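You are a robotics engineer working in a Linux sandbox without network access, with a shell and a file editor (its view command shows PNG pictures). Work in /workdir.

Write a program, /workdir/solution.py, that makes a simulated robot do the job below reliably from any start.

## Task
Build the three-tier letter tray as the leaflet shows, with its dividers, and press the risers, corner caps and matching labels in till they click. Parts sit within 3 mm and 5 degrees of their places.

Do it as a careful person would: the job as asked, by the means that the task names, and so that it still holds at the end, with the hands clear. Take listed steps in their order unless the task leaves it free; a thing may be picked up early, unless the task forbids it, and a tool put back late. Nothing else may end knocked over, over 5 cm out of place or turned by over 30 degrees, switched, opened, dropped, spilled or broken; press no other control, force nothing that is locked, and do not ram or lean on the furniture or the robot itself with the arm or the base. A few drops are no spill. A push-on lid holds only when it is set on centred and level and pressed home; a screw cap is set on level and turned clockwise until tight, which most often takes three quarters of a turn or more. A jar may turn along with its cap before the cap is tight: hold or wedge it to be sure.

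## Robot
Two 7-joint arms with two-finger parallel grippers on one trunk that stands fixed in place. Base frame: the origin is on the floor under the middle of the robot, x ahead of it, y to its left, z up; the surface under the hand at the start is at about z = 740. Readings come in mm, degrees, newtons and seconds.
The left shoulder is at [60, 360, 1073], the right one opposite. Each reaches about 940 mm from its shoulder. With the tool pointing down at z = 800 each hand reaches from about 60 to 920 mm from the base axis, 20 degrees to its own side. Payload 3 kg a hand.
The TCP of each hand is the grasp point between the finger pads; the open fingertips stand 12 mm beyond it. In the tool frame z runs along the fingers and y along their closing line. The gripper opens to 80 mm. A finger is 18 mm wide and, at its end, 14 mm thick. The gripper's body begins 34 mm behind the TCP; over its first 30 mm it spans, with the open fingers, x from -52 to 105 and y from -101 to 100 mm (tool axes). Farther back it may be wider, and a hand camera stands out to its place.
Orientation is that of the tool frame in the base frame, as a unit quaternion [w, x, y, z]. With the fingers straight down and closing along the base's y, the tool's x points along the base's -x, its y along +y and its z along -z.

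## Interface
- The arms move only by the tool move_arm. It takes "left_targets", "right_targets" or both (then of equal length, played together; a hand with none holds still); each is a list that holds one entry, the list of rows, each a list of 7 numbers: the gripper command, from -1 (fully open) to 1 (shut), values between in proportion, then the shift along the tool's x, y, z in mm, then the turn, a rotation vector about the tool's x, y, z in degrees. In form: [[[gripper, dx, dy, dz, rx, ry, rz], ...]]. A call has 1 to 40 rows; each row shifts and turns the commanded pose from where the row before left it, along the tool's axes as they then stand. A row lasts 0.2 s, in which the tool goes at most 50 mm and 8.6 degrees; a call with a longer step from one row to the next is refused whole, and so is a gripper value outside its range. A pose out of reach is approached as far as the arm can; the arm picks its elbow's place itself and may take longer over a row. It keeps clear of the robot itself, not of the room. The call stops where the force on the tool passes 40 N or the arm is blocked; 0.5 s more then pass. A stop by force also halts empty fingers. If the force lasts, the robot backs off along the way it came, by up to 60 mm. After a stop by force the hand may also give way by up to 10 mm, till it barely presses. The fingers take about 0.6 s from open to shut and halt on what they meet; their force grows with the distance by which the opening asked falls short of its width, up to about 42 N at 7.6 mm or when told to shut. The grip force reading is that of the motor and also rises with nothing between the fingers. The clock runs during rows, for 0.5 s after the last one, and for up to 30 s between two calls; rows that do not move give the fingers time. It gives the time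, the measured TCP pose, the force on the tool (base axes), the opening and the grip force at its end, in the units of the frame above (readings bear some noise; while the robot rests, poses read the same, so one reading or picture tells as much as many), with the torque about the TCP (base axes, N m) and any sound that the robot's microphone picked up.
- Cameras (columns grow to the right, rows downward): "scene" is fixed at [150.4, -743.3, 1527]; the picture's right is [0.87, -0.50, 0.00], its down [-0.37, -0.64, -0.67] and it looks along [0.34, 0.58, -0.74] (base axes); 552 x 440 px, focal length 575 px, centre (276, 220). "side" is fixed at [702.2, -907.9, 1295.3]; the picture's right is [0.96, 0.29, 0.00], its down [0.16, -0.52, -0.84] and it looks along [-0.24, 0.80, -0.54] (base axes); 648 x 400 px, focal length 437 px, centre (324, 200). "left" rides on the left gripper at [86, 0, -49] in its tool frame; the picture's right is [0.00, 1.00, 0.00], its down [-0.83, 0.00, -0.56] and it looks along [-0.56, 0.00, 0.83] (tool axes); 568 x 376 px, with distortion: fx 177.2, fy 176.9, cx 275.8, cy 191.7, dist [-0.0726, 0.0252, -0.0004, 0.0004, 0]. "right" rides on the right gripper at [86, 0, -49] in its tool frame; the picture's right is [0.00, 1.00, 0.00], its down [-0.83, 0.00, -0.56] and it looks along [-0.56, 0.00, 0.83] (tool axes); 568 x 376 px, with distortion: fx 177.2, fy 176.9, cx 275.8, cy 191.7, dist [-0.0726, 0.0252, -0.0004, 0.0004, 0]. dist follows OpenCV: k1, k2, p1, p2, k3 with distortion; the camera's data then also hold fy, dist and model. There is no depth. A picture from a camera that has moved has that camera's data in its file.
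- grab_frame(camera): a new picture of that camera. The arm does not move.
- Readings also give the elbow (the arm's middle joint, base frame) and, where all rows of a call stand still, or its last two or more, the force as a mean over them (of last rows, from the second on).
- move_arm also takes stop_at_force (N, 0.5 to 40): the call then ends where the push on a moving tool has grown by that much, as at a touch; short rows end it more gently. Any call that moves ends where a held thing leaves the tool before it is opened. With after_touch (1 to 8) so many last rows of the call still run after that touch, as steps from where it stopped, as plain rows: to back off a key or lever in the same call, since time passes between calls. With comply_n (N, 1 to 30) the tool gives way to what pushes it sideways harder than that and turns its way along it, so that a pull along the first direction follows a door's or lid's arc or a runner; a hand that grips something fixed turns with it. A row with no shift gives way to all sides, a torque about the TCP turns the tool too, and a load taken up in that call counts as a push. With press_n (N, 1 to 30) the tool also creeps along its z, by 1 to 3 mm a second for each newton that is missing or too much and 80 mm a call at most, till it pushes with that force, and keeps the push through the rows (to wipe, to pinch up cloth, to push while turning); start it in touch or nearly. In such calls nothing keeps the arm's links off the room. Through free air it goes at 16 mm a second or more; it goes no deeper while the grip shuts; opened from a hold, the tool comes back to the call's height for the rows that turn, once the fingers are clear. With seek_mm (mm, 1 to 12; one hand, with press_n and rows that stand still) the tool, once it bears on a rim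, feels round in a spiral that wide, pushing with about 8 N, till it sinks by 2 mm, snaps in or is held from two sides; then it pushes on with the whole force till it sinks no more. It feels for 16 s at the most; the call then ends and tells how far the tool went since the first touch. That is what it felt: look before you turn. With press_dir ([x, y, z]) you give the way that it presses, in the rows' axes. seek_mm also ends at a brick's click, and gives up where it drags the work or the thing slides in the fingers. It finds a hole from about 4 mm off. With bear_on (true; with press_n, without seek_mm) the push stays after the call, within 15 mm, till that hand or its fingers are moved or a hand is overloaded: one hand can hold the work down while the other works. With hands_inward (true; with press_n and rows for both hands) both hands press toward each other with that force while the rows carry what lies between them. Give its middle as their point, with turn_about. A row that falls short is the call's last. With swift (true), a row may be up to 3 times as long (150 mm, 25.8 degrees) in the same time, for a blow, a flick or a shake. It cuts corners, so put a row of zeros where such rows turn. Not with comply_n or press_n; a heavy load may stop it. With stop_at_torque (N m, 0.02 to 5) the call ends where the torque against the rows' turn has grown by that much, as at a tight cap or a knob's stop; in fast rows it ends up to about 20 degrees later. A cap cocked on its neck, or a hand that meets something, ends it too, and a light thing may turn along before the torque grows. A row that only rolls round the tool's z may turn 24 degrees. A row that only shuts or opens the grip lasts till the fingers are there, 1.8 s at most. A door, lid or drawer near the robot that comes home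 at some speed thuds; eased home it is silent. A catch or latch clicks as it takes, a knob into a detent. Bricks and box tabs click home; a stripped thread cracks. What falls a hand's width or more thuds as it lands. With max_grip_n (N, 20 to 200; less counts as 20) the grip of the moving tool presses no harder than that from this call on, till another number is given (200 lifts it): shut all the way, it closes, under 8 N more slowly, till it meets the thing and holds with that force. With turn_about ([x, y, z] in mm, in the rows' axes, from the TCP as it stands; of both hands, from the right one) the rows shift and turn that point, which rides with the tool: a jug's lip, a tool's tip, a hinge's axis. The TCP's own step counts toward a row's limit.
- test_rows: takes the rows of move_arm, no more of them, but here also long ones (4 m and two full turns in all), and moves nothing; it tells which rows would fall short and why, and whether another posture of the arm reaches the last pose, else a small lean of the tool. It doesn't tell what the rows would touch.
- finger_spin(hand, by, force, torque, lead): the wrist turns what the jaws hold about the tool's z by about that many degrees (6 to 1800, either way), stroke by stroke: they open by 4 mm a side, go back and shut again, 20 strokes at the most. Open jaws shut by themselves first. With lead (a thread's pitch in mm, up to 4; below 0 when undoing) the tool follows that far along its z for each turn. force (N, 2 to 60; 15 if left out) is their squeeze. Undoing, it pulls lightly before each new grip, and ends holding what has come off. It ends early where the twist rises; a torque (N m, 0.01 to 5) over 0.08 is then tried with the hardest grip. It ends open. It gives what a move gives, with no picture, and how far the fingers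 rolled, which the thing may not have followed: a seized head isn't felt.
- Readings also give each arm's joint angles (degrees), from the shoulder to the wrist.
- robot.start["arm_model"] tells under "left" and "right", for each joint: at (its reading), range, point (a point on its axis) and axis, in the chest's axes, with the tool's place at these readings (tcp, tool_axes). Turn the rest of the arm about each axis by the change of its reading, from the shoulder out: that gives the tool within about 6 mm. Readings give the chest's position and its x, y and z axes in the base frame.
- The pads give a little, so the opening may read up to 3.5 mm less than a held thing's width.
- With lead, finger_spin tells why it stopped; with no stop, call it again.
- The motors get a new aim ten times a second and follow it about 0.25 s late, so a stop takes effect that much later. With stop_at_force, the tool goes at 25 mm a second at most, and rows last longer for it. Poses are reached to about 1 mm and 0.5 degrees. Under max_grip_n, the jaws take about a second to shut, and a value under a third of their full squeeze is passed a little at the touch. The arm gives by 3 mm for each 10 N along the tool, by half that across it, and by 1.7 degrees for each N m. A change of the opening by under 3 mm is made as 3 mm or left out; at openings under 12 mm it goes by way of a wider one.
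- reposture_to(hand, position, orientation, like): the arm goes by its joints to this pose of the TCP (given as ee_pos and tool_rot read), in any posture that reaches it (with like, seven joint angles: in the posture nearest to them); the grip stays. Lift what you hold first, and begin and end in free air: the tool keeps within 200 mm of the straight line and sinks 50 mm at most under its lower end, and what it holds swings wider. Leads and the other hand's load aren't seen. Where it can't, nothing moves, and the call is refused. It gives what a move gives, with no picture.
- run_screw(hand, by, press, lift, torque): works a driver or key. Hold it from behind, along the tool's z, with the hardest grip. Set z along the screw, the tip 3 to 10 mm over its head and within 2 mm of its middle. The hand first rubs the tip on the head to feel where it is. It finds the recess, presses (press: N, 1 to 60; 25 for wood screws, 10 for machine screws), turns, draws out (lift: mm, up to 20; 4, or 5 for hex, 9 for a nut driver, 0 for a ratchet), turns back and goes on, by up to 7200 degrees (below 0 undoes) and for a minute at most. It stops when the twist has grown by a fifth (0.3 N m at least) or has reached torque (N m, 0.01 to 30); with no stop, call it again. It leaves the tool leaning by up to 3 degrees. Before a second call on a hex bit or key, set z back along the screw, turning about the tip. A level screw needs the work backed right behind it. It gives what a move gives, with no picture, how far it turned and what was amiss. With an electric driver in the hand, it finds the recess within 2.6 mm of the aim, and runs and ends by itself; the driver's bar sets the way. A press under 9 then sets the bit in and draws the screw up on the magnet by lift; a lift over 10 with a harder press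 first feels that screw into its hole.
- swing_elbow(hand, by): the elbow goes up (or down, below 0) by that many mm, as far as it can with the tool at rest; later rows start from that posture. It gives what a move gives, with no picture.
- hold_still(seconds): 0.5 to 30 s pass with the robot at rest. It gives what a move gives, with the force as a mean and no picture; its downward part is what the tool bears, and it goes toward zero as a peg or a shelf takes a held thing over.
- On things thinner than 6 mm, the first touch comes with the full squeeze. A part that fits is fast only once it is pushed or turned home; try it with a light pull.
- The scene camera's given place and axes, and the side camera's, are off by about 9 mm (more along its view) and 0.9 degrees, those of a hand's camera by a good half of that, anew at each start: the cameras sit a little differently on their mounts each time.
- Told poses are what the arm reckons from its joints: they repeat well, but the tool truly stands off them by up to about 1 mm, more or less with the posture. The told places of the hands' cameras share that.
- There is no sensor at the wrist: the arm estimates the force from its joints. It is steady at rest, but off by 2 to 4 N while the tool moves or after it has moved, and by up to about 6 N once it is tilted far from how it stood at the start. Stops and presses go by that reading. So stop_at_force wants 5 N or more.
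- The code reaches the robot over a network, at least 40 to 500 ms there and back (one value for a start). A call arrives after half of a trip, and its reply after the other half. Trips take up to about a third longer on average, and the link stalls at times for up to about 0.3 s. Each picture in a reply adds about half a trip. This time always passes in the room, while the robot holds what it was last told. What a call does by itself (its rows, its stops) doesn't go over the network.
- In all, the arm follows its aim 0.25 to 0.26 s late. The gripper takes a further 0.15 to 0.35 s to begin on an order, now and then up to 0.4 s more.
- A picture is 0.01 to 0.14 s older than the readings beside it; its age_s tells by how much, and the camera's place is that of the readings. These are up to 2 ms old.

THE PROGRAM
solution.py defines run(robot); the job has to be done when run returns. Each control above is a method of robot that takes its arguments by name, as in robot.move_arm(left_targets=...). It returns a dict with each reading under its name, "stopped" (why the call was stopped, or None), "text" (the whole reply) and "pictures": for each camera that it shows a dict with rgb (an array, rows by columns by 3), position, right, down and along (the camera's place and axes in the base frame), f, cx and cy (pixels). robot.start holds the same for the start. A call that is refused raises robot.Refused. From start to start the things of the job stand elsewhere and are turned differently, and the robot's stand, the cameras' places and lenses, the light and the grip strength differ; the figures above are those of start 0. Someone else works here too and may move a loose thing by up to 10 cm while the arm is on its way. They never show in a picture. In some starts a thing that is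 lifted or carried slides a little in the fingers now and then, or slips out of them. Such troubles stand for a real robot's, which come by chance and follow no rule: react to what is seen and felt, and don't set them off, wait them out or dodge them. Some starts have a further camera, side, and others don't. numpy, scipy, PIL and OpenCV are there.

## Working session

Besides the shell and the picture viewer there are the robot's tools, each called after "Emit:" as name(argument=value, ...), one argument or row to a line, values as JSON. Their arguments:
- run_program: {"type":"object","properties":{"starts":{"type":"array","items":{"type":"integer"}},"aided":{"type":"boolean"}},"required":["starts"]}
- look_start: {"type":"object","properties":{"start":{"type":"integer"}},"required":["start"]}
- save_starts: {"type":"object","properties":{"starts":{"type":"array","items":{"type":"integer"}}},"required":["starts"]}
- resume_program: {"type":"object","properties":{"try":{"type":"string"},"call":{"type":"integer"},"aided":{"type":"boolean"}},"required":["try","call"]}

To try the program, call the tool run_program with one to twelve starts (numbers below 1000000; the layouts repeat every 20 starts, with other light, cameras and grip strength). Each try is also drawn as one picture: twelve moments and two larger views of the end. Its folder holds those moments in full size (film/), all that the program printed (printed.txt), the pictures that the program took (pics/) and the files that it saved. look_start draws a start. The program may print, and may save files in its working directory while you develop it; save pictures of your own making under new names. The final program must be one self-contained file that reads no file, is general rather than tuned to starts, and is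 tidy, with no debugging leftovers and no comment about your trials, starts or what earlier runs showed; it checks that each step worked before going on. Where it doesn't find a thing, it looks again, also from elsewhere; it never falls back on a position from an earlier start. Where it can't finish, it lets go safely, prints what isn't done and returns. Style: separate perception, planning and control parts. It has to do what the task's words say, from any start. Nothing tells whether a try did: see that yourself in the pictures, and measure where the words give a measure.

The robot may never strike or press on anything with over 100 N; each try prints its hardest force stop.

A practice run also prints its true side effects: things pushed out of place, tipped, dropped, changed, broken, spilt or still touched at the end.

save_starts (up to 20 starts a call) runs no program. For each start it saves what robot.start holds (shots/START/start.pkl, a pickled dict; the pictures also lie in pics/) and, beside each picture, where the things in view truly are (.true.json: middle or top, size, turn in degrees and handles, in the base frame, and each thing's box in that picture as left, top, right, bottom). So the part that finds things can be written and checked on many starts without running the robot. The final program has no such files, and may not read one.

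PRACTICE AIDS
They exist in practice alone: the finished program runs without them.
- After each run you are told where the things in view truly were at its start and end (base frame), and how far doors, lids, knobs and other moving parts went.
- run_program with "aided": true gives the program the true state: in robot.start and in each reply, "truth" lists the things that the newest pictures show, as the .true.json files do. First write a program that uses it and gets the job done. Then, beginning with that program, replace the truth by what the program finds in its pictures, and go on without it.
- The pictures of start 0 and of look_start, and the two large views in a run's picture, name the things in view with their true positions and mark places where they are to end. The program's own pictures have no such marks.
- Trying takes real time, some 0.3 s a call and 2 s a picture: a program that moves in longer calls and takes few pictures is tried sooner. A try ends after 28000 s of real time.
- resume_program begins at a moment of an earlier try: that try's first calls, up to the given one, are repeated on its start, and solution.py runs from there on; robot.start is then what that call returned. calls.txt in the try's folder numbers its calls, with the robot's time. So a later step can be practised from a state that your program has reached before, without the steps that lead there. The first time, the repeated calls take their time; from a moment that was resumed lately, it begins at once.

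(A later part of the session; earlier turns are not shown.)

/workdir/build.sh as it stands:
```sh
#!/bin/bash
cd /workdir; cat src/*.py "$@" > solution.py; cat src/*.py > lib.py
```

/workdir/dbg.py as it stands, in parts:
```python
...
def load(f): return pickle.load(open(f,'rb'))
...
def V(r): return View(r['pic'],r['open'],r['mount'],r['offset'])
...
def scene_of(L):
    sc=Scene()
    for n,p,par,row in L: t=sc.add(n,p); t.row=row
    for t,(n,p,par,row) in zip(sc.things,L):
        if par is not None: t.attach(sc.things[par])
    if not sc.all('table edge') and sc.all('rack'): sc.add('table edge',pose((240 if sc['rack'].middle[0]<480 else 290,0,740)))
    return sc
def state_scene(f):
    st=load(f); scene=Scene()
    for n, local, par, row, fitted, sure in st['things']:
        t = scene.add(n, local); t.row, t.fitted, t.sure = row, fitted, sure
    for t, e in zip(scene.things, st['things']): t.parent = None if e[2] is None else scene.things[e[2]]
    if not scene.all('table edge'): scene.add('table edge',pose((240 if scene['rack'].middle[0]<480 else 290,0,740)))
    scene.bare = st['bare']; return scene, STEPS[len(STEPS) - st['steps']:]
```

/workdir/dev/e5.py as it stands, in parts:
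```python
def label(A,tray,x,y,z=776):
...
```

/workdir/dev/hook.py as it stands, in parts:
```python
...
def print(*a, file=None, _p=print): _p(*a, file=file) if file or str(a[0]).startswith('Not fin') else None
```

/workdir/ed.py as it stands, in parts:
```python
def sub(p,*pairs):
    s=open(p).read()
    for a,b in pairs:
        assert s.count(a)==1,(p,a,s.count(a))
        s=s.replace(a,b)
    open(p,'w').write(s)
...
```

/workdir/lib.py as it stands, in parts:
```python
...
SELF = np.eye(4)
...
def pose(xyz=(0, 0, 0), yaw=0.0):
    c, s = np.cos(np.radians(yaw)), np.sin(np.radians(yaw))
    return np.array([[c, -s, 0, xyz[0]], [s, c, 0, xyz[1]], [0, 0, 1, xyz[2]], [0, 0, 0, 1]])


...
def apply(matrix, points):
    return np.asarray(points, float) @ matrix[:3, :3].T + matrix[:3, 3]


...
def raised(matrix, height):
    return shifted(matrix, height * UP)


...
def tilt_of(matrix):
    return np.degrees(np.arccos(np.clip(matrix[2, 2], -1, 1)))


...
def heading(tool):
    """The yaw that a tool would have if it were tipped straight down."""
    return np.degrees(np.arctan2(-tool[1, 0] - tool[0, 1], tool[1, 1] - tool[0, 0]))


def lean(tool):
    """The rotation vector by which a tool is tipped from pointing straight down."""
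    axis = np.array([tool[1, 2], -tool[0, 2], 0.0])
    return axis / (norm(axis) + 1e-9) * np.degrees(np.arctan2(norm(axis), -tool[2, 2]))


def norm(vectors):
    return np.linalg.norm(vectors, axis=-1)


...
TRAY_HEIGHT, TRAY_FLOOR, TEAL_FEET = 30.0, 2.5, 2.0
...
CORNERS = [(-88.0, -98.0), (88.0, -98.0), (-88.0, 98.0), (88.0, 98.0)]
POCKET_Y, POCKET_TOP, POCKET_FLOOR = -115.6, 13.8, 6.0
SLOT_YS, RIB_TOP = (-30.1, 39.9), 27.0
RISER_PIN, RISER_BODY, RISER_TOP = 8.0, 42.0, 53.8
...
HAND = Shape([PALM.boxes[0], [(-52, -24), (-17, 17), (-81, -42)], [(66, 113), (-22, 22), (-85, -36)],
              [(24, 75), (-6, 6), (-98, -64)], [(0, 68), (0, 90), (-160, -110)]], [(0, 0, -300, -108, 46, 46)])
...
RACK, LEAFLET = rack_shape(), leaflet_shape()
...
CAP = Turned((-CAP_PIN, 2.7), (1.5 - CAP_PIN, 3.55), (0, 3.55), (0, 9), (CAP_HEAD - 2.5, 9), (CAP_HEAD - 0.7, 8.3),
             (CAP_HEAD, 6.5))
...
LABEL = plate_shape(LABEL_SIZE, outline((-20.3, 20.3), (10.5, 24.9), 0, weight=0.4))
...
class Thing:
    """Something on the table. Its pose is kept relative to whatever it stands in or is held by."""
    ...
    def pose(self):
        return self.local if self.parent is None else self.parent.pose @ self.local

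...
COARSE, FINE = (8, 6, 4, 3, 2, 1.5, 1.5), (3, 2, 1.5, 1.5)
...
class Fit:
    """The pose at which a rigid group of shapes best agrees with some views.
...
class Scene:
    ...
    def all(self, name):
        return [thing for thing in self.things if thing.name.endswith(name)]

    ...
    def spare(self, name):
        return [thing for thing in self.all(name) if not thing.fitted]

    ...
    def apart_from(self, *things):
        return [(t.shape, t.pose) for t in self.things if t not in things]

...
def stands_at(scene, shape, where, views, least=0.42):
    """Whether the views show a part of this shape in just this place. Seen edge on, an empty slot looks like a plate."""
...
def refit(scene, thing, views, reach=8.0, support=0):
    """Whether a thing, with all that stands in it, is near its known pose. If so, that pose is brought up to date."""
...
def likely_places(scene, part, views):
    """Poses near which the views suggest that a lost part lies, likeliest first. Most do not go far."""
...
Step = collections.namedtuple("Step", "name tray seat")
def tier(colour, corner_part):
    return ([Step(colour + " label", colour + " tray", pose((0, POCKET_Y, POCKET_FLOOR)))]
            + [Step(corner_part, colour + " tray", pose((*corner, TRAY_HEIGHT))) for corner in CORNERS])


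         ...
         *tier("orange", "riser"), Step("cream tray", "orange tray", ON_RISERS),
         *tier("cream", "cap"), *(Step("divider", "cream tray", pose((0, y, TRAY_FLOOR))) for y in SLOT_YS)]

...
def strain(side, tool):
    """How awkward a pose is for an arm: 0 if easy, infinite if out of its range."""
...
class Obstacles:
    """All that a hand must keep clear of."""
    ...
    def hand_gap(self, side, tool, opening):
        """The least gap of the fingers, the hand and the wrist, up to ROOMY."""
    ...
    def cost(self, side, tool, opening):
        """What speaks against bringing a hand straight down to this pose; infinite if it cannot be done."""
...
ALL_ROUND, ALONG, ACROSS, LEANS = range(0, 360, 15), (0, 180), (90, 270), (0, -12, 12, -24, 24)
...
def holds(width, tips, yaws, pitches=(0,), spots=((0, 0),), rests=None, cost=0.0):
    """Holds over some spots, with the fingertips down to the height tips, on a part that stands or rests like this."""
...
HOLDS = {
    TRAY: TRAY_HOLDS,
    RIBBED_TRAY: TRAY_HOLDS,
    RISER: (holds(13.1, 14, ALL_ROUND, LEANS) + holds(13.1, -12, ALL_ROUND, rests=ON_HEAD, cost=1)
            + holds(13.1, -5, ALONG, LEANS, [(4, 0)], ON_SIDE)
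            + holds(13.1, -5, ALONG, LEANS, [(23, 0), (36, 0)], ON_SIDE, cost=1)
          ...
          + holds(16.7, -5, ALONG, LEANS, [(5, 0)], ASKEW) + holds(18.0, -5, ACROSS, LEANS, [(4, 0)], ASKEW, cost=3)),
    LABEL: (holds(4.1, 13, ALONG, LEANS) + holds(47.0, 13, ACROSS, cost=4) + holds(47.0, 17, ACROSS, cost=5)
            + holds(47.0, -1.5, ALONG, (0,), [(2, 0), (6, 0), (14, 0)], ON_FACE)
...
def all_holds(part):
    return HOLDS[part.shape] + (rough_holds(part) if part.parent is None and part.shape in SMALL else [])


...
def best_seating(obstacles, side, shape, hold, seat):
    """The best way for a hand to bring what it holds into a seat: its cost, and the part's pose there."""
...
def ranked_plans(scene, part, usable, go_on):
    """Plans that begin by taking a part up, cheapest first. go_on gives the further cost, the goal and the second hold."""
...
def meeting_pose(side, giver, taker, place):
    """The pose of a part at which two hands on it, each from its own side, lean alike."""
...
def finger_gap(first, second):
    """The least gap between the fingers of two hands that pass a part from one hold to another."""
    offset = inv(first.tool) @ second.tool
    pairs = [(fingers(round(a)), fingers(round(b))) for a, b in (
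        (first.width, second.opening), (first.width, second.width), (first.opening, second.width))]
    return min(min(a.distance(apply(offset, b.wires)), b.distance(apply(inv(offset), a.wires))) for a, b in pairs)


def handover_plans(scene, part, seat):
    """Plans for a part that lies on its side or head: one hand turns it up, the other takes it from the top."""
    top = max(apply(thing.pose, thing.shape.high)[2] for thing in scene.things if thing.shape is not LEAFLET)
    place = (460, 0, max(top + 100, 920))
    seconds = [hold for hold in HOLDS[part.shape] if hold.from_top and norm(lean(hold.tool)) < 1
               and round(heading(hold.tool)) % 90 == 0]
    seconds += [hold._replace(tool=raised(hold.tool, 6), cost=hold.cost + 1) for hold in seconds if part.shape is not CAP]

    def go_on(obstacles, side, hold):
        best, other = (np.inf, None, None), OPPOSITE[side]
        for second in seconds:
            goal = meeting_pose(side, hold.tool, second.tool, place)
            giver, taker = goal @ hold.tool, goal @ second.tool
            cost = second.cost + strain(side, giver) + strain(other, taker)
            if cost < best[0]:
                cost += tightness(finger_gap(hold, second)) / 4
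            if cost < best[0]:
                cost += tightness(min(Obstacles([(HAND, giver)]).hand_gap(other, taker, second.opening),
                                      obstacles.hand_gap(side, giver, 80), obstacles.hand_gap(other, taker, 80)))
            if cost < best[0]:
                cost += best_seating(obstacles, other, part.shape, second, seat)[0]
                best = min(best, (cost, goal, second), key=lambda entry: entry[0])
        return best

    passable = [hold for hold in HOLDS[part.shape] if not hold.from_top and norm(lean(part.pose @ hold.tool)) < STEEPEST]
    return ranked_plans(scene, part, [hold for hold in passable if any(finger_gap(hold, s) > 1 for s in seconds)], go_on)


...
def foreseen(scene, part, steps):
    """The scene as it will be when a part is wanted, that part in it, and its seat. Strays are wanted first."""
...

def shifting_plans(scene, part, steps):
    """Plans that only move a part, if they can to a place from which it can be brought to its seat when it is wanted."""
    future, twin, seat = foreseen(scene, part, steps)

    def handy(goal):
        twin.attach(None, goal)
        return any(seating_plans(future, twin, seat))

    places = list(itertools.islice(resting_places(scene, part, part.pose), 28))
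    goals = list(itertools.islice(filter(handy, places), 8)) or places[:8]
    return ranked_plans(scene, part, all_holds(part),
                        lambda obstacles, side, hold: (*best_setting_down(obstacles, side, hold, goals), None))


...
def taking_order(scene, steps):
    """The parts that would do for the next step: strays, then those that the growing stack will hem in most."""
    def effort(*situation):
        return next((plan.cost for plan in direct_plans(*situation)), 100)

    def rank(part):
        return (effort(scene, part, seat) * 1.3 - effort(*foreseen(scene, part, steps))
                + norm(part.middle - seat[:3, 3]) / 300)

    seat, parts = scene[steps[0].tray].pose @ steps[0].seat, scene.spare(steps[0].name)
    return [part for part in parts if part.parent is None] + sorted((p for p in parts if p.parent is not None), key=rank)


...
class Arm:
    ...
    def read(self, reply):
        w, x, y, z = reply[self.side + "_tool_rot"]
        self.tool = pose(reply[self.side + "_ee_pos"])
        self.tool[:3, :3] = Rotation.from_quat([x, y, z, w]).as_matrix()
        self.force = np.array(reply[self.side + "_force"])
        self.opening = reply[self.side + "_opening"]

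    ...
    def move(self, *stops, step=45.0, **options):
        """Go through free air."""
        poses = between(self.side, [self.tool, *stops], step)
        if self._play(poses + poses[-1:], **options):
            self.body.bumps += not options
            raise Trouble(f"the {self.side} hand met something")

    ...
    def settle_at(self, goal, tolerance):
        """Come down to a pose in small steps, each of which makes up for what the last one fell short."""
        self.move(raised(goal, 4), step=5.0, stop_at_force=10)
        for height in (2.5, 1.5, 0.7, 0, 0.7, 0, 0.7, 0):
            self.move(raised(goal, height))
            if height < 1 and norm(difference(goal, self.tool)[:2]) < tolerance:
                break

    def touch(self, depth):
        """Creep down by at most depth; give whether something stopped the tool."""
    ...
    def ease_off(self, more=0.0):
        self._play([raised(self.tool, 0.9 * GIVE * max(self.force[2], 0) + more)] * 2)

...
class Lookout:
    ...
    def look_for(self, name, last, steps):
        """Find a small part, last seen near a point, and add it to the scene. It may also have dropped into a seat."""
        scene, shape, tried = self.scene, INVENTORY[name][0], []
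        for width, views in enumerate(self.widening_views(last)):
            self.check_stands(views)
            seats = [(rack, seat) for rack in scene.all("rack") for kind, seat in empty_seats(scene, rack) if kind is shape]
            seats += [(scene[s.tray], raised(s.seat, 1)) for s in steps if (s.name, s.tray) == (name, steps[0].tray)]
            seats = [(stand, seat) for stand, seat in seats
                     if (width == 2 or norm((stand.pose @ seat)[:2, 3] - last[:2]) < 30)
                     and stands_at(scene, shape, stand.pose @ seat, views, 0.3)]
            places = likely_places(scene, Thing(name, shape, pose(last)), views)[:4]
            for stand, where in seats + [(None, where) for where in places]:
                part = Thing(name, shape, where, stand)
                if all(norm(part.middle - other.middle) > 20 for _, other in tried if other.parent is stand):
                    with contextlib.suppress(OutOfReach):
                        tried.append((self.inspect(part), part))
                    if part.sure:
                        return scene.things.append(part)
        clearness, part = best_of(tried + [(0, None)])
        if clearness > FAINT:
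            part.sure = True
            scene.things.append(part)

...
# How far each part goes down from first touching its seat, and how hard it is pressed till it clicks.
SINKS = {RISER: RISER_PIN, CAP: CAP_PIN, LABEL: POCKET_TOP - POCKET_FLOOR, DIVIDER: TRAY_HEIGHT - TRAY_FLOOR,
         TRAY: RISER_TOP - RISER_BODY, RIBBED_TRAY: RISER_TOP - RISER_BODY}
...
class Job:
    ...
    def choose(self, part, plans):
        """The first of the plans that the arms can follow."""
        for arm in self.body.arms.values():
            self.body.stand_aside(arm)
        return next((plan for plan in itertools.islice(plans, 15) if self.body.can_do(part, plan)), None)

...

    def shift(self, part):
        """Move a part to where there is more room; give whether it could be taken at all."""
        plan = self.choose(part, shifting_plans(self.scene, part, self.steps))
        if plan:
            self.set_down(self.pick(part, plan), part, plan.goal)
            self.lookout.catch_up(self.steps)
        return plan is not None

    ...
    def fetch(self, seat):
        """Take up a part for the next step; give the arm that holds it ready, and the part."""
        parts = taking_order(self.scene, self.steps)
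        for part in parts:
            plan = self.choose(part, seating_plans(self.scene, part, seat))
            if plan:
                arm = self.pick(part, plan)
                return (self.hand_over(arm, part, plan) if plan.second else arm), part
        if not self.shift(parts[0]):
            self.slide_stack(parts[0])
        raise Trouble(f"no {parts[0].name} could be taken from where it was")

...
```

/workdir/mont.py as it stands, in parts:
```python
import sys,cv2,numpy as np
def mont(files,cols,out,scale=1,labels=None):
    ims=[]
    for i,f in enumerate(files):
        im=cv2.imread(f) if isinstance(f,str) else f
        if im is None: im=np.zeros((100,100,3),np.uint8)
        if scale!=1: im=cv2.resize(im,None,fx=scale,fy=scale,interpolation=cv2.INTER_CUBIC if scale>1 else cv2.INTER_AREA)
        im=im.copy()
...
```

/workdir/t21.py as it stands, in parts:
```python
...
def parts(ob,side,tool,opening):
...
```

View /workdir/v/a.png

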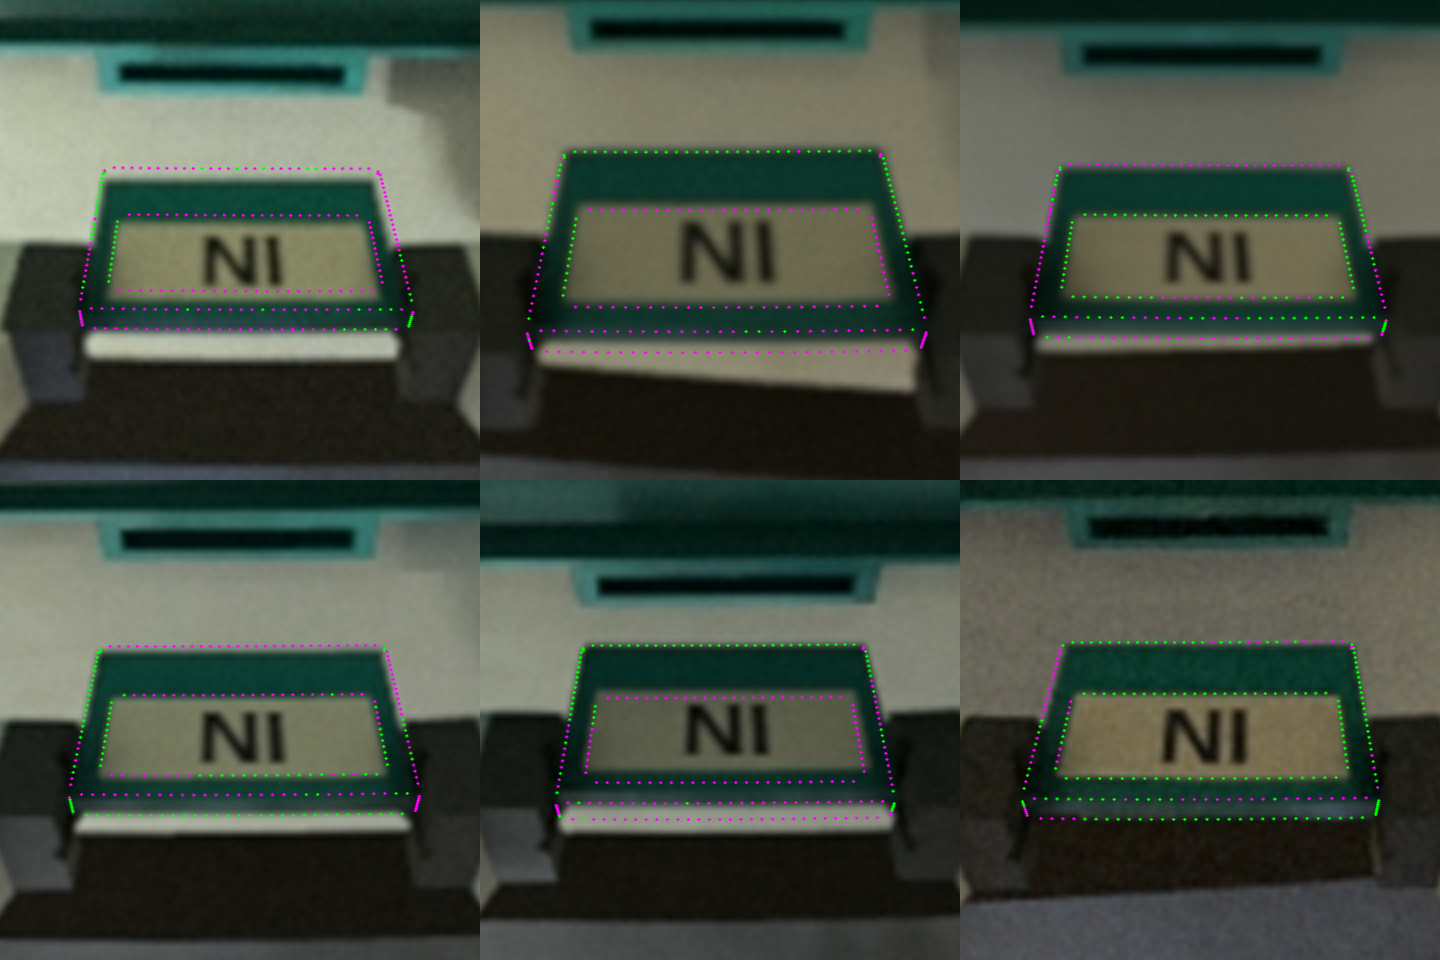

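```bash
cd /workdir && python3 lg.py runs/024_* | grep divider | cut -c1-100; awk '/PICK divider/{p=1} p{print}' runs/024_start110/log.txt | grep -v "refit" | cut -c1-150 | awk 'NR<8 || (NR>18 && NR<62)'
```

```text
[689] divider l l0 w2  t-2.0 p:-4.1 OK
[718] divider r l0 w2  t1.5 p:1.5 OK
[532] divider r l0 w2  t1.8 p:1.8 OK
[561] divider l l0 w2  t1.4 p:1.3 OK
[633] divider r l0 w2  t1.1 p:0.8 OK
[657] divider l l0 w2  t1.3 p:1.2 OK
[713] divider l l0 w2  t1.4 p:1.2 OK
[741] divider r l0 w2  t2.1 p:2.1 OK
[658] divider l l0 w2  t4.8 p:4.8 t4.2 p:4.2 t3.9 p:3.8 t3.4 p:3.4 t3.4 p:3.4 t3.2 p:3.1 t27.6 p:21.
[801] divider r l0 w2  t22.2 p:7.7 t21.6 p:10.3 t19.5 p:6.4 t22.8 p:20.1 t22.2 p:19.9 t-1.6 p:-2.0 O
[733] divider r l0 w2  t1.2 p:1.2 OK
[762] divider l l0 w2  t2.0 p:1.8 OK
[675] divider l l0 w2  t2.2 p:1.7 OK
[703] divider r l0 w2  t1.0 p:1.0 OK
[559] divider l l0 w2  t1.1 p:1.6 OK
[588] divider r l0 w2  t1.6 p:1.6 OK
[553] divider r l0 w2  t1.1 p:1.1 OK
[582] divider l l0 w2  t1.7 p:1.7 OK
[561] divider l l0 w2  t1.4 p:2.2 OK
[590] divider r l0 w2  t0.1 p:0.0 OK
[636] divider l l0 w2  t1.5 p:1.4 OK
[660] divider r l0 w2  t0.4 p:0.4 OK
[552] divider l l0 w2  t3.0 p:2.0 OK
[578] divider r l0 w2  t4.0 p:2.9 OK
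[658] PICK divider [528. 227. 746.] left hd 0 lean 0 w 2.3 cost 0.4  cpu 136
[665]   closed 2.3 [-0.1   0.38 -0.2 ]
[668]   held divider [ 0.42  0.24 -0.54 -0.37  0.21 -0.13] 0.71 262 0.79 True
[674]   touch [ 0.03  0.28 29.74] -> [0.29 0.29 4.84] lean 0 True yaw -0.38 -0.21 T [-0.17 -0.06  0.13]
[676]   press (8,) False [0.41 0.47 4.84]
[679]   held divider [-0.11 -0.04  0.64 -0.19 -0.05  0.03] 0.67 248 0.73 True
[690]   touch [ 0.15  0.44 28.49] -> [-0.26  0.4   4.19] lean 1 True yaw 0.16 0.16 T [-0.09  0.07  0.07]
[744]   touch [-0.14  0.35 28.36] -> [ 0.21 -0.01  3.16] lean 1 True yaw 0.08 0.08 T [-0.37  0.22 -0.08]
[746]   press (8,) False [0.22 0.09 3.06]
[749]   held divider [ 0.06  0.11  0.18 -0.13  0.13  0.  ] 0.66 239 0.76 True
[755]   touch [ 1.52  0.02 28.78] -> [ 1.41 -0.15 27.58] lean 2 True yaw -0.06 -0.06 T [-0.15  0.15  0.05]
[757]   press (8,) False [ 1.52  0.56 21.78]
[760]   held divider [-2.24  0.37  0.52 -0.11 -3.59 -0.13] 0.73 265 0.82 True
[766]   touch [-1.52 -0.39 29.42] -> [-1.57 -0.24 27.62] lean 3 True yaw -0.4 -0.24 T [-0.04  0.06  0.07]
[768]   press (8,) False [-1.71 -0.41 26.62]
[771]   held divider [ 0.99 -0.54 -0.3   0.24  1.71  0.02] 0.77 280 0.77 True
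[777]   touch [ 0.98  0.46 29.36] -> [ 0.6   0.62 25.96] lean 1 True yaw 0.05 0.05 T [ 0.   -0.01 -0.02]
[779]   press (8,) False [0.04 0.72 3.56]
[782]   held divider [ 0.15 -0.03  0.13  0.01  0.07  0.04] 0.72 259 0.72 True
[793]   touch [-0.65 -0.41 28.34] -> [-0.88 -0.59  3.54] lean 1 True yaw 0.2 0.04 T [0.   0.05 0.04]
[795]   press (8,) False [-0.89 -0.69  2.74]
[798] DONE divider
[801] PICK divider [ 526. -188.  746.] right hd 0 lean 0 w 2.3 cost 3.4  cpu 146
[809]   closed 2.3 [-0.32 -0.35 -0.2 ]
[812]   held divider [ 0.23 -1.38  2.14  1.12 -0.21  0.04] 0.87 323 0.87 True
[823]   touch [-0.23 -0.17 27.94] -> [-0.33 -0.6  22.24] lean 1 True yaw 0.02 0.11 T [-0.07  0.07 -0.08]
[825]   press (8,) False [-0.91 -0.57  7.74]
[828]   held divider [ 0.1   0.14  0.82  0.04 -0.1  -0.07] 0.81 300 0.81 True
[837]   touch [ 0.08  0.27 28.22] -> [-0.11 -0.06 21.62] lean 1 True yaw 0.12 0.12 T [-0.12 -0.2  -0.05]
[839]   press (8,) False [ 0.03 -0.73 10.32]
[842]   held divider [-1.25  0.08  0.01 -0.09 -1.49  0.07] 0.88 326 0.88 True
[850]   touch [ 1.02 -0.05 29.4 ] -> [ 0.96 -0.46 19.5 ] lean 2 True yaw -0.07 -0.22 T [-0.04  0.24 -0.15]
[852]   press (8,) False [ 0.51 -0.79  6.4 ]
[855]   held divider [ 0.07  0.13  0.07  0.07  0.15 -0.12] 0.86 319 0.86 True
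[862]   touch [-0.73 -0.14 28.74] -> [-1.33 -0.51 22.84] lean 2 True yaw -0.1 -0.19 T [ 0.01 -0.21  0.1 ]
[864]   press (8,) False [-1.52 -0.55 20.14]
[867]   held divider [ 1.25  0.04 -0.2   0.06  2.11 -0.04] 0.83 303 0.83 True
[878]   touch [-0.11  0.23 28.14] -> [ 0.15  0.26 22.24] lean 1 True yaw 0.46 0.29 T [ 0.13 -0.24 -0.02]
[880]   press (8,) False [ 0.28 -0.01 19.94]
[883]   held divider [-0.77 -0.14  0.82 -0.05 -1.61  0.05] 0.85 313 0.85 True
[891]   touch [ 0.03 -0.59 29.63] -> [ 0.12 -0.34 -1.57] lean 2 True yaw -0.07 -0.07 T [-0.09 -0.08 -0.03]
[893]   press (8,) False [ 0.08 -0.36 -1.98]
[896] DONE divider
```

```bash
cd /workdir && grep -E "cap|SETD" runs/024_start108/log.txt | cut -c1-120 | head -34; for s in 116:426 117:432 118:483; do echo == $s; grep -A8 "^\[${s#*:}\] PICK" runs/024_start${s%:*}/log.txt | cut -c1-130; done; echo; grep -A14 "^\[80\]" runs/024_start111/log.txt | cut -c1-150 | head -30
```

```text
[46]   cap 0.85 [513.97 -53.71 747.25] tilt 0 yaw 0
[54]   cap 0.82 [572.63 309.32 747.26] tilt 0 yaw 0
[62]   cap 0.89 [507.51 322.24 747.21] tilt 0 yaw 0
[72]   cap 0.79 [660.45 -72.47 751.36] tilt 180 yaw 0
[75] PICK cap [514. -54. 747.] right hd 90 lean 36 w 16.7 cost 13.6  cpu 27
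[77]   cap 1.02 [514.44 -54.01 747.25] tilt 0 yaw 0
[83] SETDOWN cap [ 580. -210.  748.]
[96]   cap 0.85 [ 580.05 -209.9   747.29] tilt 0 yaw 0
[99] PICK cap [660. -72. 751.] right hd 0 lean 12 w 17.387262322040264 cost 12.7  cpu 58
[101]   cap 0.89 [660.58 -72.39 751.31] tilt 180 yaw 0
[107] SETDOWN cap [ 520. -210.  752.]
[120]   cap 0.84 [ 520.26 -209.3   751.27] tilt 180 yaw 0
[172] PICK cap [ 520. -209.  751.] right hd 90 lean 0 w 16.7 cost 0.1  cpu 94
[174]   cap 0.98 [ 520.24 -209.    751.24] tilt 180 yaw 0
[180] SETDOWN cap [ 560. -270.  752.]
[193]   cap 0.8 [ 560.03 -269.76  751.13] tilt 180 yaw 0
[222] PICK cap [ 560. -270.  751.] right hd 150 lean 0 w 16.7 cost 0.2  cpu 128
[224]   cap 0.85 [ 560.8  -270.05  751.12] tilt 180 yaw 0
[230] SETDOWN cap [ 600. -290.  752.]
[243]   cap 0.79 [ 600.04 -289.22  751.21] tilt 180 yaw 0
[275] PICK cap [ 600. -289.  751.] right hd -45 lean 0 w 16.7 cost 0.5  cpu 160
[277]   cap 0.91 [ 600.08 -288.98  751.15] tilt 180 yaw 0
[283] SETDOWN cap [ 600. -330.  752.]
[303]   cap 0.77 [ 581.36 -281.46  746.57] tilt 50 yaw -70
[601] PICK cap [ 580. -210.  747.] right hd 75 lean 0 w 16.7 cost 2.6  cpu 197
[603]   cap 0.96 [ 580.08 -210.47  747.23] tilt 0 yaw 0
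[611]   held cap [-0.03 -0.   -0.08  0.03  0.13  0.03] 0.92 69 0.92 True
[622] DONE cap
[625] PICK cap [573. 309. 747.] left hd -90 lean 0 w 16.7 cost 3.7  cpu 200
[627]   cap 0.99 [572.42 310.23 747.24] tilt 0 yaw 0
[635]   held cap [-0.1  -0.18 -0.15  0.08  0.11  0.07] 0.67 48 0.67 True
[651] DONE cap
[654] PICK cap [508. 322. 747.] left hd -90 lean 0 w 16.7 cost 0.5  cpu 202
[656]   cap 1.02 [507.32 322.73 747.16] tilt 0 yaw 0
== 116:426
[426] PICK cap [ 631. -223.  747.] right hd 105 lean 0 w 16.7 cost 1.1  cpu 67
[428]   cap 0.12 [ 632.3  -223.13  747.3 ] tilt 0 yaw 0
[428] TROUBLE the cap is not where it was
[439]   refit rack [-0.62  0.82  0.    0.    0.    0.07] 0.78 1206
[439]   likely [[698.0, -240.0, 759.0]]
[447]   cap 0.73 [ 697.04 -239.79  746.61] tilt 50 yaw -13
[450] PICK cap [ 443. -227.  747.] right hd 90 lean 0 w 16.7 cost 0.5  cpu 74
[452]   cap 0.95 [ 442.91 -227.05  747.17] tilt 0 yaw 0
[457]   closed 17.1 [ 0.15 -0.39 -0.43]
== 117:432
[432] PICK cap [ 430. -277.  747.] right hd 15 lean 0 w 16.7 cost 0.9  cpu 67
[434]   cap 0.15 [ 429.19 -277.28  747.19] tilt 0 yaw 0
[434] TROUBLE the cap is not where it was
[445]   refit rack [-0.29 -2.75  0.    0.    0.   -0.35] 0.98 99
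[445]   refit rack [ 0.4  -0.37  0.    0.    0.   -0.06] 0.84 1370
[445]   likely [[524.0, -296.0, 759.0], [638.0, -512.0, 759.0]]
[453]   cap 0.72 [ 522.05 -294.44  746.42] tilt 50 yaw -11
[456] PICK cap [ 633. -158.  747.] right hd 0 lean 12 w 16.7 cost 5.7  cpu 74
[458]   cap 0.87 [ 631.9  -158.    747.14] tilt 0 yaw 0
== 118:483
[483] PICK cap [ 599. -218.  747.] right hd 90 lean 0 w 16.7 cost 5.5  cpu 66
[485]   cap 0.11 [ 599.24 -218.34  747.32] tilt 0 yaw 0
[485] TROUBLE the cap is not where it was
[496]   refit rack [0.42 0.66 0.   0.   0.   0.08] 0.74 1062
[496]   likely [[664.0, -258.0, 759.0], [644.0, -504.0, 759.0]]
[504]   cap 0.77 [ 662.78 -258.34  746.62] tilt 50 yaw -31
[507] PICK cap [ 663. -258.  747.] right hd 59 lean 12 w 18.0 cost 6.8  cpu 73
[509]   cap 0.79 [ 662.61 -259.4   746.57] tilt 50 yaw -25
[515]   closed 20.2 [-0.06  0.08 -1.1 ]

[80]   # ['stopped in row 4 (right hand): the held thing left the tool; the commanded pose is now the measured one']
[80] TROUBLE the part slipped out of the fingers
[91]   refit cream tray [-0.05 -0.78  0.    0.    0.   -0.05] 0.81 521
[91]   refit teal tray [-3.58 -0.67  0.    0.    0.    0.04] 0.63 527
[91]   refit rack [-1.36 -1.52  0.    0.    0.   -0.19] 0.77 1487
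[91]   refit rack [-0.85 -0.38  0.    0.    0.    0.02] 0.84 1894
[91]   likely [[377.0, -130.0, 785.0], [439.0, -74.0, 782.0], [424.0, 92.0, 751.0], [485.0, 97.0, 747.0]]
[99]   fallen riser 0.29 [ 375.08 -132.48  775.43] z [ 0. -0.  1.] x [ 0.63 -0.77 -0.01]
[107]   fallen riser 0.02 [429.19 -75.14 754.54] z [ 0.9  -0.02  0.44] x [ 0.44 -0.01 -0.9 ]
[117]   fallen riser -0.04 [393.15  92.62 758.18] z [ 0.85 -0.11  0.52] x [ 0.51 -0.07 -0.86]
[125]   fallen riser -0.08 [502.31 112.73 747.58] z [ 0.98  0.15 -0.17] x [-0.16 -0.02 -0.99]
[157]   refit orange tray [ 0.06 -0.46  0.    0.    0.    0.01] 0.91 762
[157]   refit cream tray [0.08 0.37 0.   0.   0.   0.04] 0.88 791
[157]   refit teal tray [ 1.    0.92  0.    0.    0.   -0.08] 0.59 566
[157]   refit rack [1.1  0.16 0.   0.   0.   0.01] 0.56 1482
[157]   refit rack [0.21 0.48 0.   0.   0.   0.03] 0.82 1854
```

```bash
cd /workdir && ls runs/024_start108/state* | head -8 | xargs -n1 basename | tr '\n' ' '; cat > t55.py <<'E'
from dbg import *
import sys
sc,steps=state_scene('runs/024_start108/state0169.pkl') if 0 else state_scene(sys.argv[1])
cap=[c for c in sc.all('cap') if tilt_of(c.pose)>170][0]
future,twin,seat=foreseen(sc,cap,steps)
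print(cap.middle,seat[:3,3])
top = max(apply(thing.pose, thing.shape.high)[2] for thing in future.things if thing.shape is not LEAFLET); print(top)
place=(460,0,max(top+100,920))
seconds = [hold for hold in HOLDS[CAP] if hold.from_top and norm(lean(hold.tool)) < 1 and round(heading(hold.tool)) % 90 == 0]
ob=Obstacles(future.apart_from(twin))
for hold in [h for h in HOLDS[CAP] if not h.from_top and norm(lean(twin.pose@h.tool))<1][:48:4]:
  for second in seconds:
    side='right'; goal=meeting_pose(side,hold.tool,second.tool,place); g,t=goal@hold.tool,goal@second.tool
    print(hold.width,round(heading(twin.pose@hold.tool)),round(heading(second.tool)),'fg',round(finger_gap(hold,second),1),'strain',strain(side,g),strain('left',t),'gaps',np.round([Obstacles([(HAND,g)]).hand_gap('left',t,second.opening),ob.hand_gap(side,g,80),ob.hand_gap('left',t,80)],1),round(best_seating(ob,'left',CAP,second,seat)[0],1),round(ob.cost(side,twin.pose@hold.tool,hold.opening),1))
E
python3 t55.py $(ls runs/024_start108/state01[67]*|head -1) | head -30
```

```text
state0074.pkl state0096.pkl state0120.pkl state0171.pkl state0193.pkl state0221.pkl state0243.pkl state0274.pkl [ 520.26 -209.3   749.27] [394.5 158.8 916. ]
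920.0
6.3 0 0 fg 3.0 strain 0.22426019521216353 0.0 gaps [15.  15.  -0.6] 0.0 0.4
6.3 0 90 fg 3.0 strain 0.22426019521216353 0.0 gaps [15.  15.  -7.3] 0.0 0.4
6.3 0 180 fg 3.0 strain 0.22426019521216353 0.21784525981223055 gaps [15.  15.  -0.6] 0.0 0.4
6.3 0 -90 fg 3.0 strain 0.22426019521216353 inf gaps [15.  15.  -0.6] 0.0 0.4
6.3 60 0 fg 3.0 strain 0.22426019521216461 0.0 gaps [15.  15.  -0.6] 0.0 0.3
6.3 60 90 fg 3.0 strain 0.22426019521216353 0.0 gaps [15.  15.  -0.6] 0.0 0.3
6.3 60 180 fg 3.0 strain 0.2242601952121639 inf gaps [15.  15.  -0.6] 0.0 0.3
6.3 60 -90 fg 3.0 strain 0.22426019521216353 0.03215474018777229 gaps [15.  15.  -0.6] 0.0 0.3
6.3 120 0 fg 3.0 strain 0.22426019521216353 0.0 gaps [15.  15.  -1.6] 0.0 0.4
6.3 120 90 fg 3.0 strain 0.22426019521216284 0.9678452598122277 gaps [15.  15.  -0.6] 0.0 0.4
6.3 120 180 fg 3.0 strain 0.22426019521216284 0.7821547401877723 gaps [15.  15.  -0.6] 0.0 0.4
6.3 120 -90 fg 3.0 strain 0.2242601952121639 0.0 gaps [15.  15.  -0.6] 0.0 0.4
6.3 -180 0 fg 3.0 strain 0.22426019521216317 0.21784525981222772 gaps [15.  15.  -0.6] 0.0 0.8
6.3 -180 90 fg 3.0 strain 0.2242601952121639 inf gaps [15.  15.  -0.6] 0.0 0.8
6.3 -180 180 fg 3.0 strain 0.22426019521216353 0.0 gaps [15.  15.  -0.6] 0.0 0.8
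6.3 -180 -90 fg 3.0 strain 0.22426019521216353 0.0 gaps [15.  15.  -7.3] 0.0 0.8
6.3 -120 0 fg 3.0 strain 0.2242601952121639 inf gaps [15.  15.  -0.6] 0.0 inf
6.3 -120 90 fg 3.0 strain 0.22426019521216317 0.03215474018777229 gaps [15.  15.  -0.6] 0.0 inf
6.3 -120 180 fg 3.0 strain 0.22426019521216353 0.0 gaps [15.  15.  -0.6] 0.0 inf
6.3 -120 -90 fg 3.0 strain 0.22426019521216317 0.0 gaps [15.  15.  -0.6] 0.0 inf
6.3 -60 0 fg 3.0 strain 0.22426019521216461 0.7821547401877709 gaps [15.  15.  -0.6] 0.0 0.9
6.3 -60 90 fg 3.0 strain 0.2242601952121639 0.0 gaps [15.  15.  -0.6] 0.0 0.9
6.3 -60 180 fg 3.0 strain 0.22426019521216461 0.0 gaps [15.  15.  -1.6] 0.0 0.9
6.3 -60 -90 fg 3.0 strain 0.2242601952121639 0.9678452598122277 gaps [15.  15.  -0.6] 0.0 0.9
16.7 0 0 fg -6.0 strain 0.25445950186271843 0.0 gaps [15.  15.  -0.6] 0.0 7.4
16.7 0 90 fg -1.1 strain 0.25445950186271843 0.0 gaps [15.  15.  -7.3] 0.0 7.4
16.7 0 180 fg -6.0 strain 0.25445950186271843 0.21784525981223055 gaps [15.  15.  -0.6] 0.0 7.4
16.7 0 -90 fg -1.1 strain 0.25445950186271843 inf gaps [15.  15.  -0.6] 0.0 7.4
```

```bash
cd /workdir && cp -r src src_v4 && cat ed.py && cat > e1.py <<'E'
from ed import *
sub(P,('''    return ([Step(colour + " label", colour + " tray", pose((0, POCKET_Y, POCKET_FLOOR)))]
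            + [Step(corner_part, colour + " tray", pose((*corner, TRAY_HEIGHT))) for corner in CORNERS])
''','''    """The label goes in after the back corners, whose parts leave room to take it, and before the front ones."""
    corners = [Step(corner_part, colour + " tray", pose((*corner, TRAY_HEIGHT))) for corner in CORNERS]
    return corners[2:] + [Step(colour + " label", colour + " tray", pose((0, POCKET_Y, POCKET_FLOOR)))] + corners[:2]
'''),
('pose((0, y, TRAY_FLOOR))) for y in SLOT_YS)]','pose((0, y, SLOT_FLOOR))) for y in SLOT_YS)]'),
('''    """The parts that would do for the next step: strays, then those that the growing stack will hem in most."""''',
 '''    """The parts that would do for the next step: strays, those beside the next label, those that the stack will hem in."""'''),
('''        return (effort(scene, part, seat) * 1.3 - effort(*foreseen(scene, part, steps))
                + norm(part.middle - seat[:3, 3]) / 300)
''','''        return (effort(scene, part, seat) * 1.3 - effort(*foreseen(scene, part, steps))
                + norm(part.middle - seat[:3, 3]) / 300 - 20 * any(norm(part.middle - at) < 65 for at in labels))
'''),
('''    seat, parts = scene[steps[0].tray].pose @ steps[0].seat, scene.spare(steps[0].name)
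''','''    seat, parts = scene[steps[0].tray].pose @ steps[0].seat, scene.spare(steps[0].name)
    labels = [label.middle for step in steps[1:3] for label in scene.spare(step.name) if label.shape is LABEL]
'''),
('''    place = (460, 0, max(top + 100, 920))
''','''    places = [(460, 0, max(top + 100, 920) + rise) for rise in (0, 50)]
'''),
('''        for second in seconds:
            goal = meeting_pose''','''        for place, second in itertools.product(places, seconds):
            goal = meeting_pose'''),
('''def shifting_plans(scene, part, steps):
    """Plans that only move a part, if they can to a place from which it can be brought to its seat when it is wanted."""''',
'''def shifting_plans(scene, part, steps, anywhere):
    """Plans that only move a part: to where it can be brought to its seat from when it is wanted, or else anywhere."""'''),
('''    goals = list(itertools.islice(filter(handy, places), 8)) or places[:8]
    return ranked_plans(scene, part, all_holds(part),''','''    goals = list(itertools.islice(filter(handy, places), 8)) or (places[:8] if anywhere else [])
    return ranked_plans(scene, part, all_holds(part) if goals else [],'''),
('LABEL: (holds(4.1, 13, ALONG, LEANS) + holds(47.0, 13, ACROSS, cost=4) + holds(47.0, 17, ACROSS, cost=5)',
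 'LABEL: (holds(4.1, 13, ALONG, LEANS) + holds(4.1, 13, ALONG, LEANS, [(-10, 0), (10, 0)], cost=2)\n            + holds(47.0, 13, ACROSS, cost=8) + holds(47.0, 17, ACROSS, cost=9)'))
sub(G,('SLOT_YS, RIB_TOP = (-30.1, 39.9), 27.0','SLOT_YS, SLOT_FLOOR, RIB_TOP = (-30.1, 39.9), 3.8, 27.0'))
sub(C,('''        self.move(raised(goal, 4), step=5.0, stop_at_force=10)
        for height in (2.5, 1.5, 0.7, 0, 0.7, 0, 0.7, 0):
            self.move(raised(goal, height))
''','''        self.move(raised(goal, 4), step=5.0, stop_at_force=10)
        unloaded = self.force[2]
        for height in (2.5, 1.5, 0.7, 0, 0.7, 0, 0.7, 0):
            self.move(raised(goal, height))
            if self.force[2] > unloaded + 8:
                return self.ease_off()
'''))
sub(L,('''            seats = [(stand, seat) for stand, seat in seats
                     if (width == 2 or norm((stand.pose @ seat)[:2, 3] - last[:2]) < 30)
                     and stands_at(scene, shape, stand.pose @ seat, views, 0.3)]
            places = likely_places(scene, Thing(name, shape, pose(last)), views)[:4]
''','''            places = likely_places(scene, Thing(name, shape, pose(last)), views)[:4]
            spots = np.array([last] + [apply(where, shape.middle) for where in places])[:, :2]
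            seats = [(stand, seat) for stand, seat in seats
                     if (width == 2 or norm((stand.pose @ seat)[:2, 3] - spots).min() < 30)
                     and stands_at(scene, shape, stand.pose @ seat, views, 0.3)]
'''))
sub(J,('DIVIDER: TRAY_HEIGHT - TRAY_FLOOR,','DIVIDER: TRAY_HEIGHT - SLOT_FLOOR,'),
('''    def shift(self, part):
        """Move a part to where there is more room; give whether it could be taken at all."""
        plan = self.choose(part, shifting_plans(self.scene, part, self.steps))''','''    def shift(self, part, anywhere=False):
        """Move a part to where there is more room; give whether it could be taken at all."""
        plan = self.choose(part, shifting_plans(self.scene, part, self.steps, anywhere))'''),
('if not self.shift(parts[0]):','if not self.shift(parts[0], anywhere=True):'))
E
python3 e1.py && ./build.sh && cat > t56.py <<'E'
# stands_at on the views taken after letting go
from dbg import *
import glob,re
res={}
for d in sorted(glob.glob('runs/024_*')):
    for m in re.finditer(r'\[(\d+)\] DONE (.*)',open(d+'/log.txt').read()):
        if 'tray' in m[2]: continue
        r=load(d+f'/v{int(m[1]):04d}.pkl'); v=V(r); sc=scene_of(r['scene'])
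        part=min(sc.all(m[2]),key=lambda t:norm(t.middle-v.tool[:3,3]+(0,0,45)))
        refit(sc,part.parent,[v])
        f=Fit([(part.shape,SELF)],part.pose,[v],(1.5,1.5,1,.5,.5,.5),FINE,sc.apart_from(part))
        g=Fit([(part.shape,SELF)],part.pose,[v],(1.5,1.5,1,.5,.5,.5),FINE,[(t.shape,t.pose) for t in sc.all('rack')+sc.all('tray')])
        res.setdefault(m[2].split()[-1],[]).append((round(g.merit,2),round(f.score,2),d[-3:],m[1],part.name[:4]))
for k,v in res.items(): print(k,len(v),sorted(v)[:7],'median',sorted(v)[len(v)//2][:2])
E
python3 t56.py
```

```text
def sub(p,*pairs):
    s=open(p).read()
    for a,b in pairs:
        assert s.count(a)==1,(p,a,s.count(a))
        s=s.replace(a,b)
    open(p,'w').write(s)
def cut(p,a,b,new):
    s=open(p).read(); i=s.index(a); j=s.index(b,i) if b else len(s); open(p,'w').write(s[:i]+new+s[j:])
G,V,S,P,C,L,J=('/workdir/src/'+n+'.py' for n in ('10_geometry','20_vision','30_scene','40_planning','50_control','55_lookout','60_job'))
label 36 [(np.float64(0.1), np.float64(0.17), '108', '169', 'teal'), (np.float64(0.27), np.float64(0.36), '110', '133', 'teal'), (np.float64(0.48), np.float64(0.57), '111', '428', 'oran'), (np.float64(0.54), np.float64(0.63), '119', '273', 'oran'), (np.float64(0.55), np.float64(0.65), '116', '246', 'oran'), (np.float64(0.56), np.float64(0.64), '110', '544', 'crea'), (np.float64(0.57), np.float64(0.66), '102', '204', 'teal')] median (np.float64(0.78), np.float64(0.88))
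riser 96 [(np.float64(0.46), np.float64(0.57), '102', '250', 'rise'), (np.float64(0.48), np.float64(0.59), '118', '320', 'rise'), (np.float64(0.53), np.float64(0.63), '110', '330', 'rise'), (np.float64(0.54), np.float64(0.64), '110', '452', 'rise'), (np.float64(0.54), np.float64(0.65), '116', '275', 'rise'), (np.float64(0.55), np.float64(0.66), '103', '187', 'rise'), (np.float64(0.56), np.float64(0.67), '113', '440', 'rise')] median (np.float64(0.68), np.float64(0.8))
cap 48 [(np.float64(0.38), np.float64(0.58), '103', '474', 'cap'), (np.float64(0.46), np.float64(0.67), '118', '559', 'cap'), (np.float64(0.47), np.float64(0.72), '119', '549', 'cap'), (np.float64(0.5), np.float64(0.7), '102', '601', 'cap'), (np.float64(0.51), np.float64(0.79), '116', '496', 'cap'), (np.float64(0.55), np.float64(0.81), '110', '629', 'cap'), (np.float64(0.56), np.float64(0.84), '113', '672', 'cap')] median (np.float64(0.66), np.float64(0.95))
divider 24 [(np.float64(0.48), np.float64(0.54), '110', '798', 'divi'), (np.float64(0.49), np.float64(0.55), '113', '700', 'divi'), (np.float64(0.5), np.float64(0.56), '114', '614', 'divi'), (np.float64(0.56), np.float64(0.63), '102', '715', 'divi'), (np.float64(0.65), np.float64(0.71), '119', '575', 'divi'), (np.float64(0.68), np.float64(0.74), '103', '582', 'divi'), (np.float64(0.68), np.float64(0.74), '111', '788', 'divi')] median (np.float64(0.77), np.float64(0.84))
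```

```bash
cd /workdir && grep -h "level" runs/024_*/log.txt | cut -d' ' -f4- | tr '\n' ';'; python3 lg.py runs/024_* | grep tray | awk '{$1="";print}' | cut -c1-70 | sed 's/.*w3//' | tr '\n' ';'; echo; grep -A16 "^\[323\]" runs/024_start113/log.txt | cut -c1-140 | head -22
```

```text
level [0.16 0.12 0.23 0.19] 0.81;level [-0.02  0.04 -0.04  0.03] 0.87;level [0.5  0.48 0.31 0.29] 0.81;level [0.86 0.79 0.91 0.84] 0.75;level [ 0.03 -0.02  0.29  0.24] 0.88;level [-0.47 -0.21 -0.04  0.21] 0.86;level [ 0.16 -0.39  0.32 -0.23] 0.86;level [0.3  0.08 0.22 0.  ] 0.9;level [-0.36 -0.38  0.19  0.17] 0.74;level [-0.4   0.    0.1   0.51] 0.92;level [0.54 0.58 0.21 0.24] 0.81;level [0.3  0.38 0.45 0.53] 0.81;level [ 0.44  0.18 -0.06 -0.33] 0.74;level [ 0.12  0.3  -0.93 -0.75] 0.7;level [-0.55 -0.56 -0.43 -0.44] 0.86;level [-0.06  0.07 -0.38 -0.25] 0.85;level [0.75 0.73 1.08 1.07] 0.82;level [-0.09  0.47  0.24  0.8 ] 0.76;level [-0.07 -0.27  0.37  0.17] 0.78;level [-0.37 -0.63  0.02 -0.25] 0.83;level [0.38 0.39 0.01 0.02] 0.84;level [-0.63 -0.55 -0.23 -0.15] 0.85;level [-0.28 -0.33 -0.13 -0.18] 0.79;level [-0.3  -0.34 -0.28 -0.32] 0.82; t2.8 p:2.2 OK; t0.4 p:-0.4 OK; t0.9 p:0.8 OK; t1.0 p:-0.1 OK; t0.8 p:0.5 OK; t0.1 p:-0.4 OK; t0.2 p:-0.3 OK; t1.0 p:0.7 OK; t0.2 p:-0.2 OK; t-0.1 p:-0.3 OK; t0.9 p:0.4 OK; t0.8 p:0.5 OK; !![323]the_part_slipped_out_of_the_fingers; t0.5 p:-0.0 OK; t12.0 p:11.7 t10.5 p:3.1 OK; t-0.8 p:-1.0 OK; t0.3 p:0.1 OK; t1.6 p:1.2 OK; t0.2 p:-0.1 OK; t0.5 p:0.2 OK; t-0.0 p:-0.6 OK; t1.3 p:0.9 OK; t1.9 p:1.5 OK; t0.5 p:0.1 OK; t-1.2 p:-1.3 OK;
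[323]   # ['stopped in row 6 (left hand): the held thing left the tool; the commanded pose is now the measured one']
[323] TROUBLE the part slipped out of the fingers
[334]   refit orange tray [-0.34 -0.48  0.    0.    0.   -0.48] 0.70 812
[334]   loose orange tray True [458.7  442.65 755.15] tilt 0 yaw 99
[337] PICK orange tray [453. 442. 740.] left hd 9 lean 0 w 2.8 cost 0.2  cpu 63
[339]   refit orange tray [-0.09 -0.42  0.   -0.    0.   -0.19] 0.66 247
[345]   closed 3.0 [-0.06 -0.16 -0.38]
[348]   held orange tray [-0.34  0.3   0.34 -0.01  0.11 -0.02] 0.74 116 0.75 True
[348]   refit teal tray [ 0.01 -0.11  0.    0.    0.   -0.14] 0.70 233
[357]   touch [-0.32 -0.18 12.6 ] -> [-0.39 -0.01  0.46] lean 0 True yaw 0.07 0.18 T [ 0.01  0.21 -0.07]
[359]   press (8,) False [-1.28  0.17 -0.04]
[362]   refit teal tray [0.18 0.49 0.   0.   0.   0.05] 0.74 295
[362]   level [ 0.44  0.18 -0.06 -0.33] 0.74
[362] DONE orange tray
[365] PICK orange label [ 321. -187.  746.] right hd 90 lean 0 w 47.0 cost 6.8  cpu 65
[367]   refit rack [ 0.27 -0.61  0.    0.    0.    0.01] 0.83 790
[372]   closed 47.2 [-0.07  0.11 -0.9 ]
[375]   held orange label [ 0.17 -0.02  2.08  0.2   0.19  0.14] 0.17 42 0.95 True
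```

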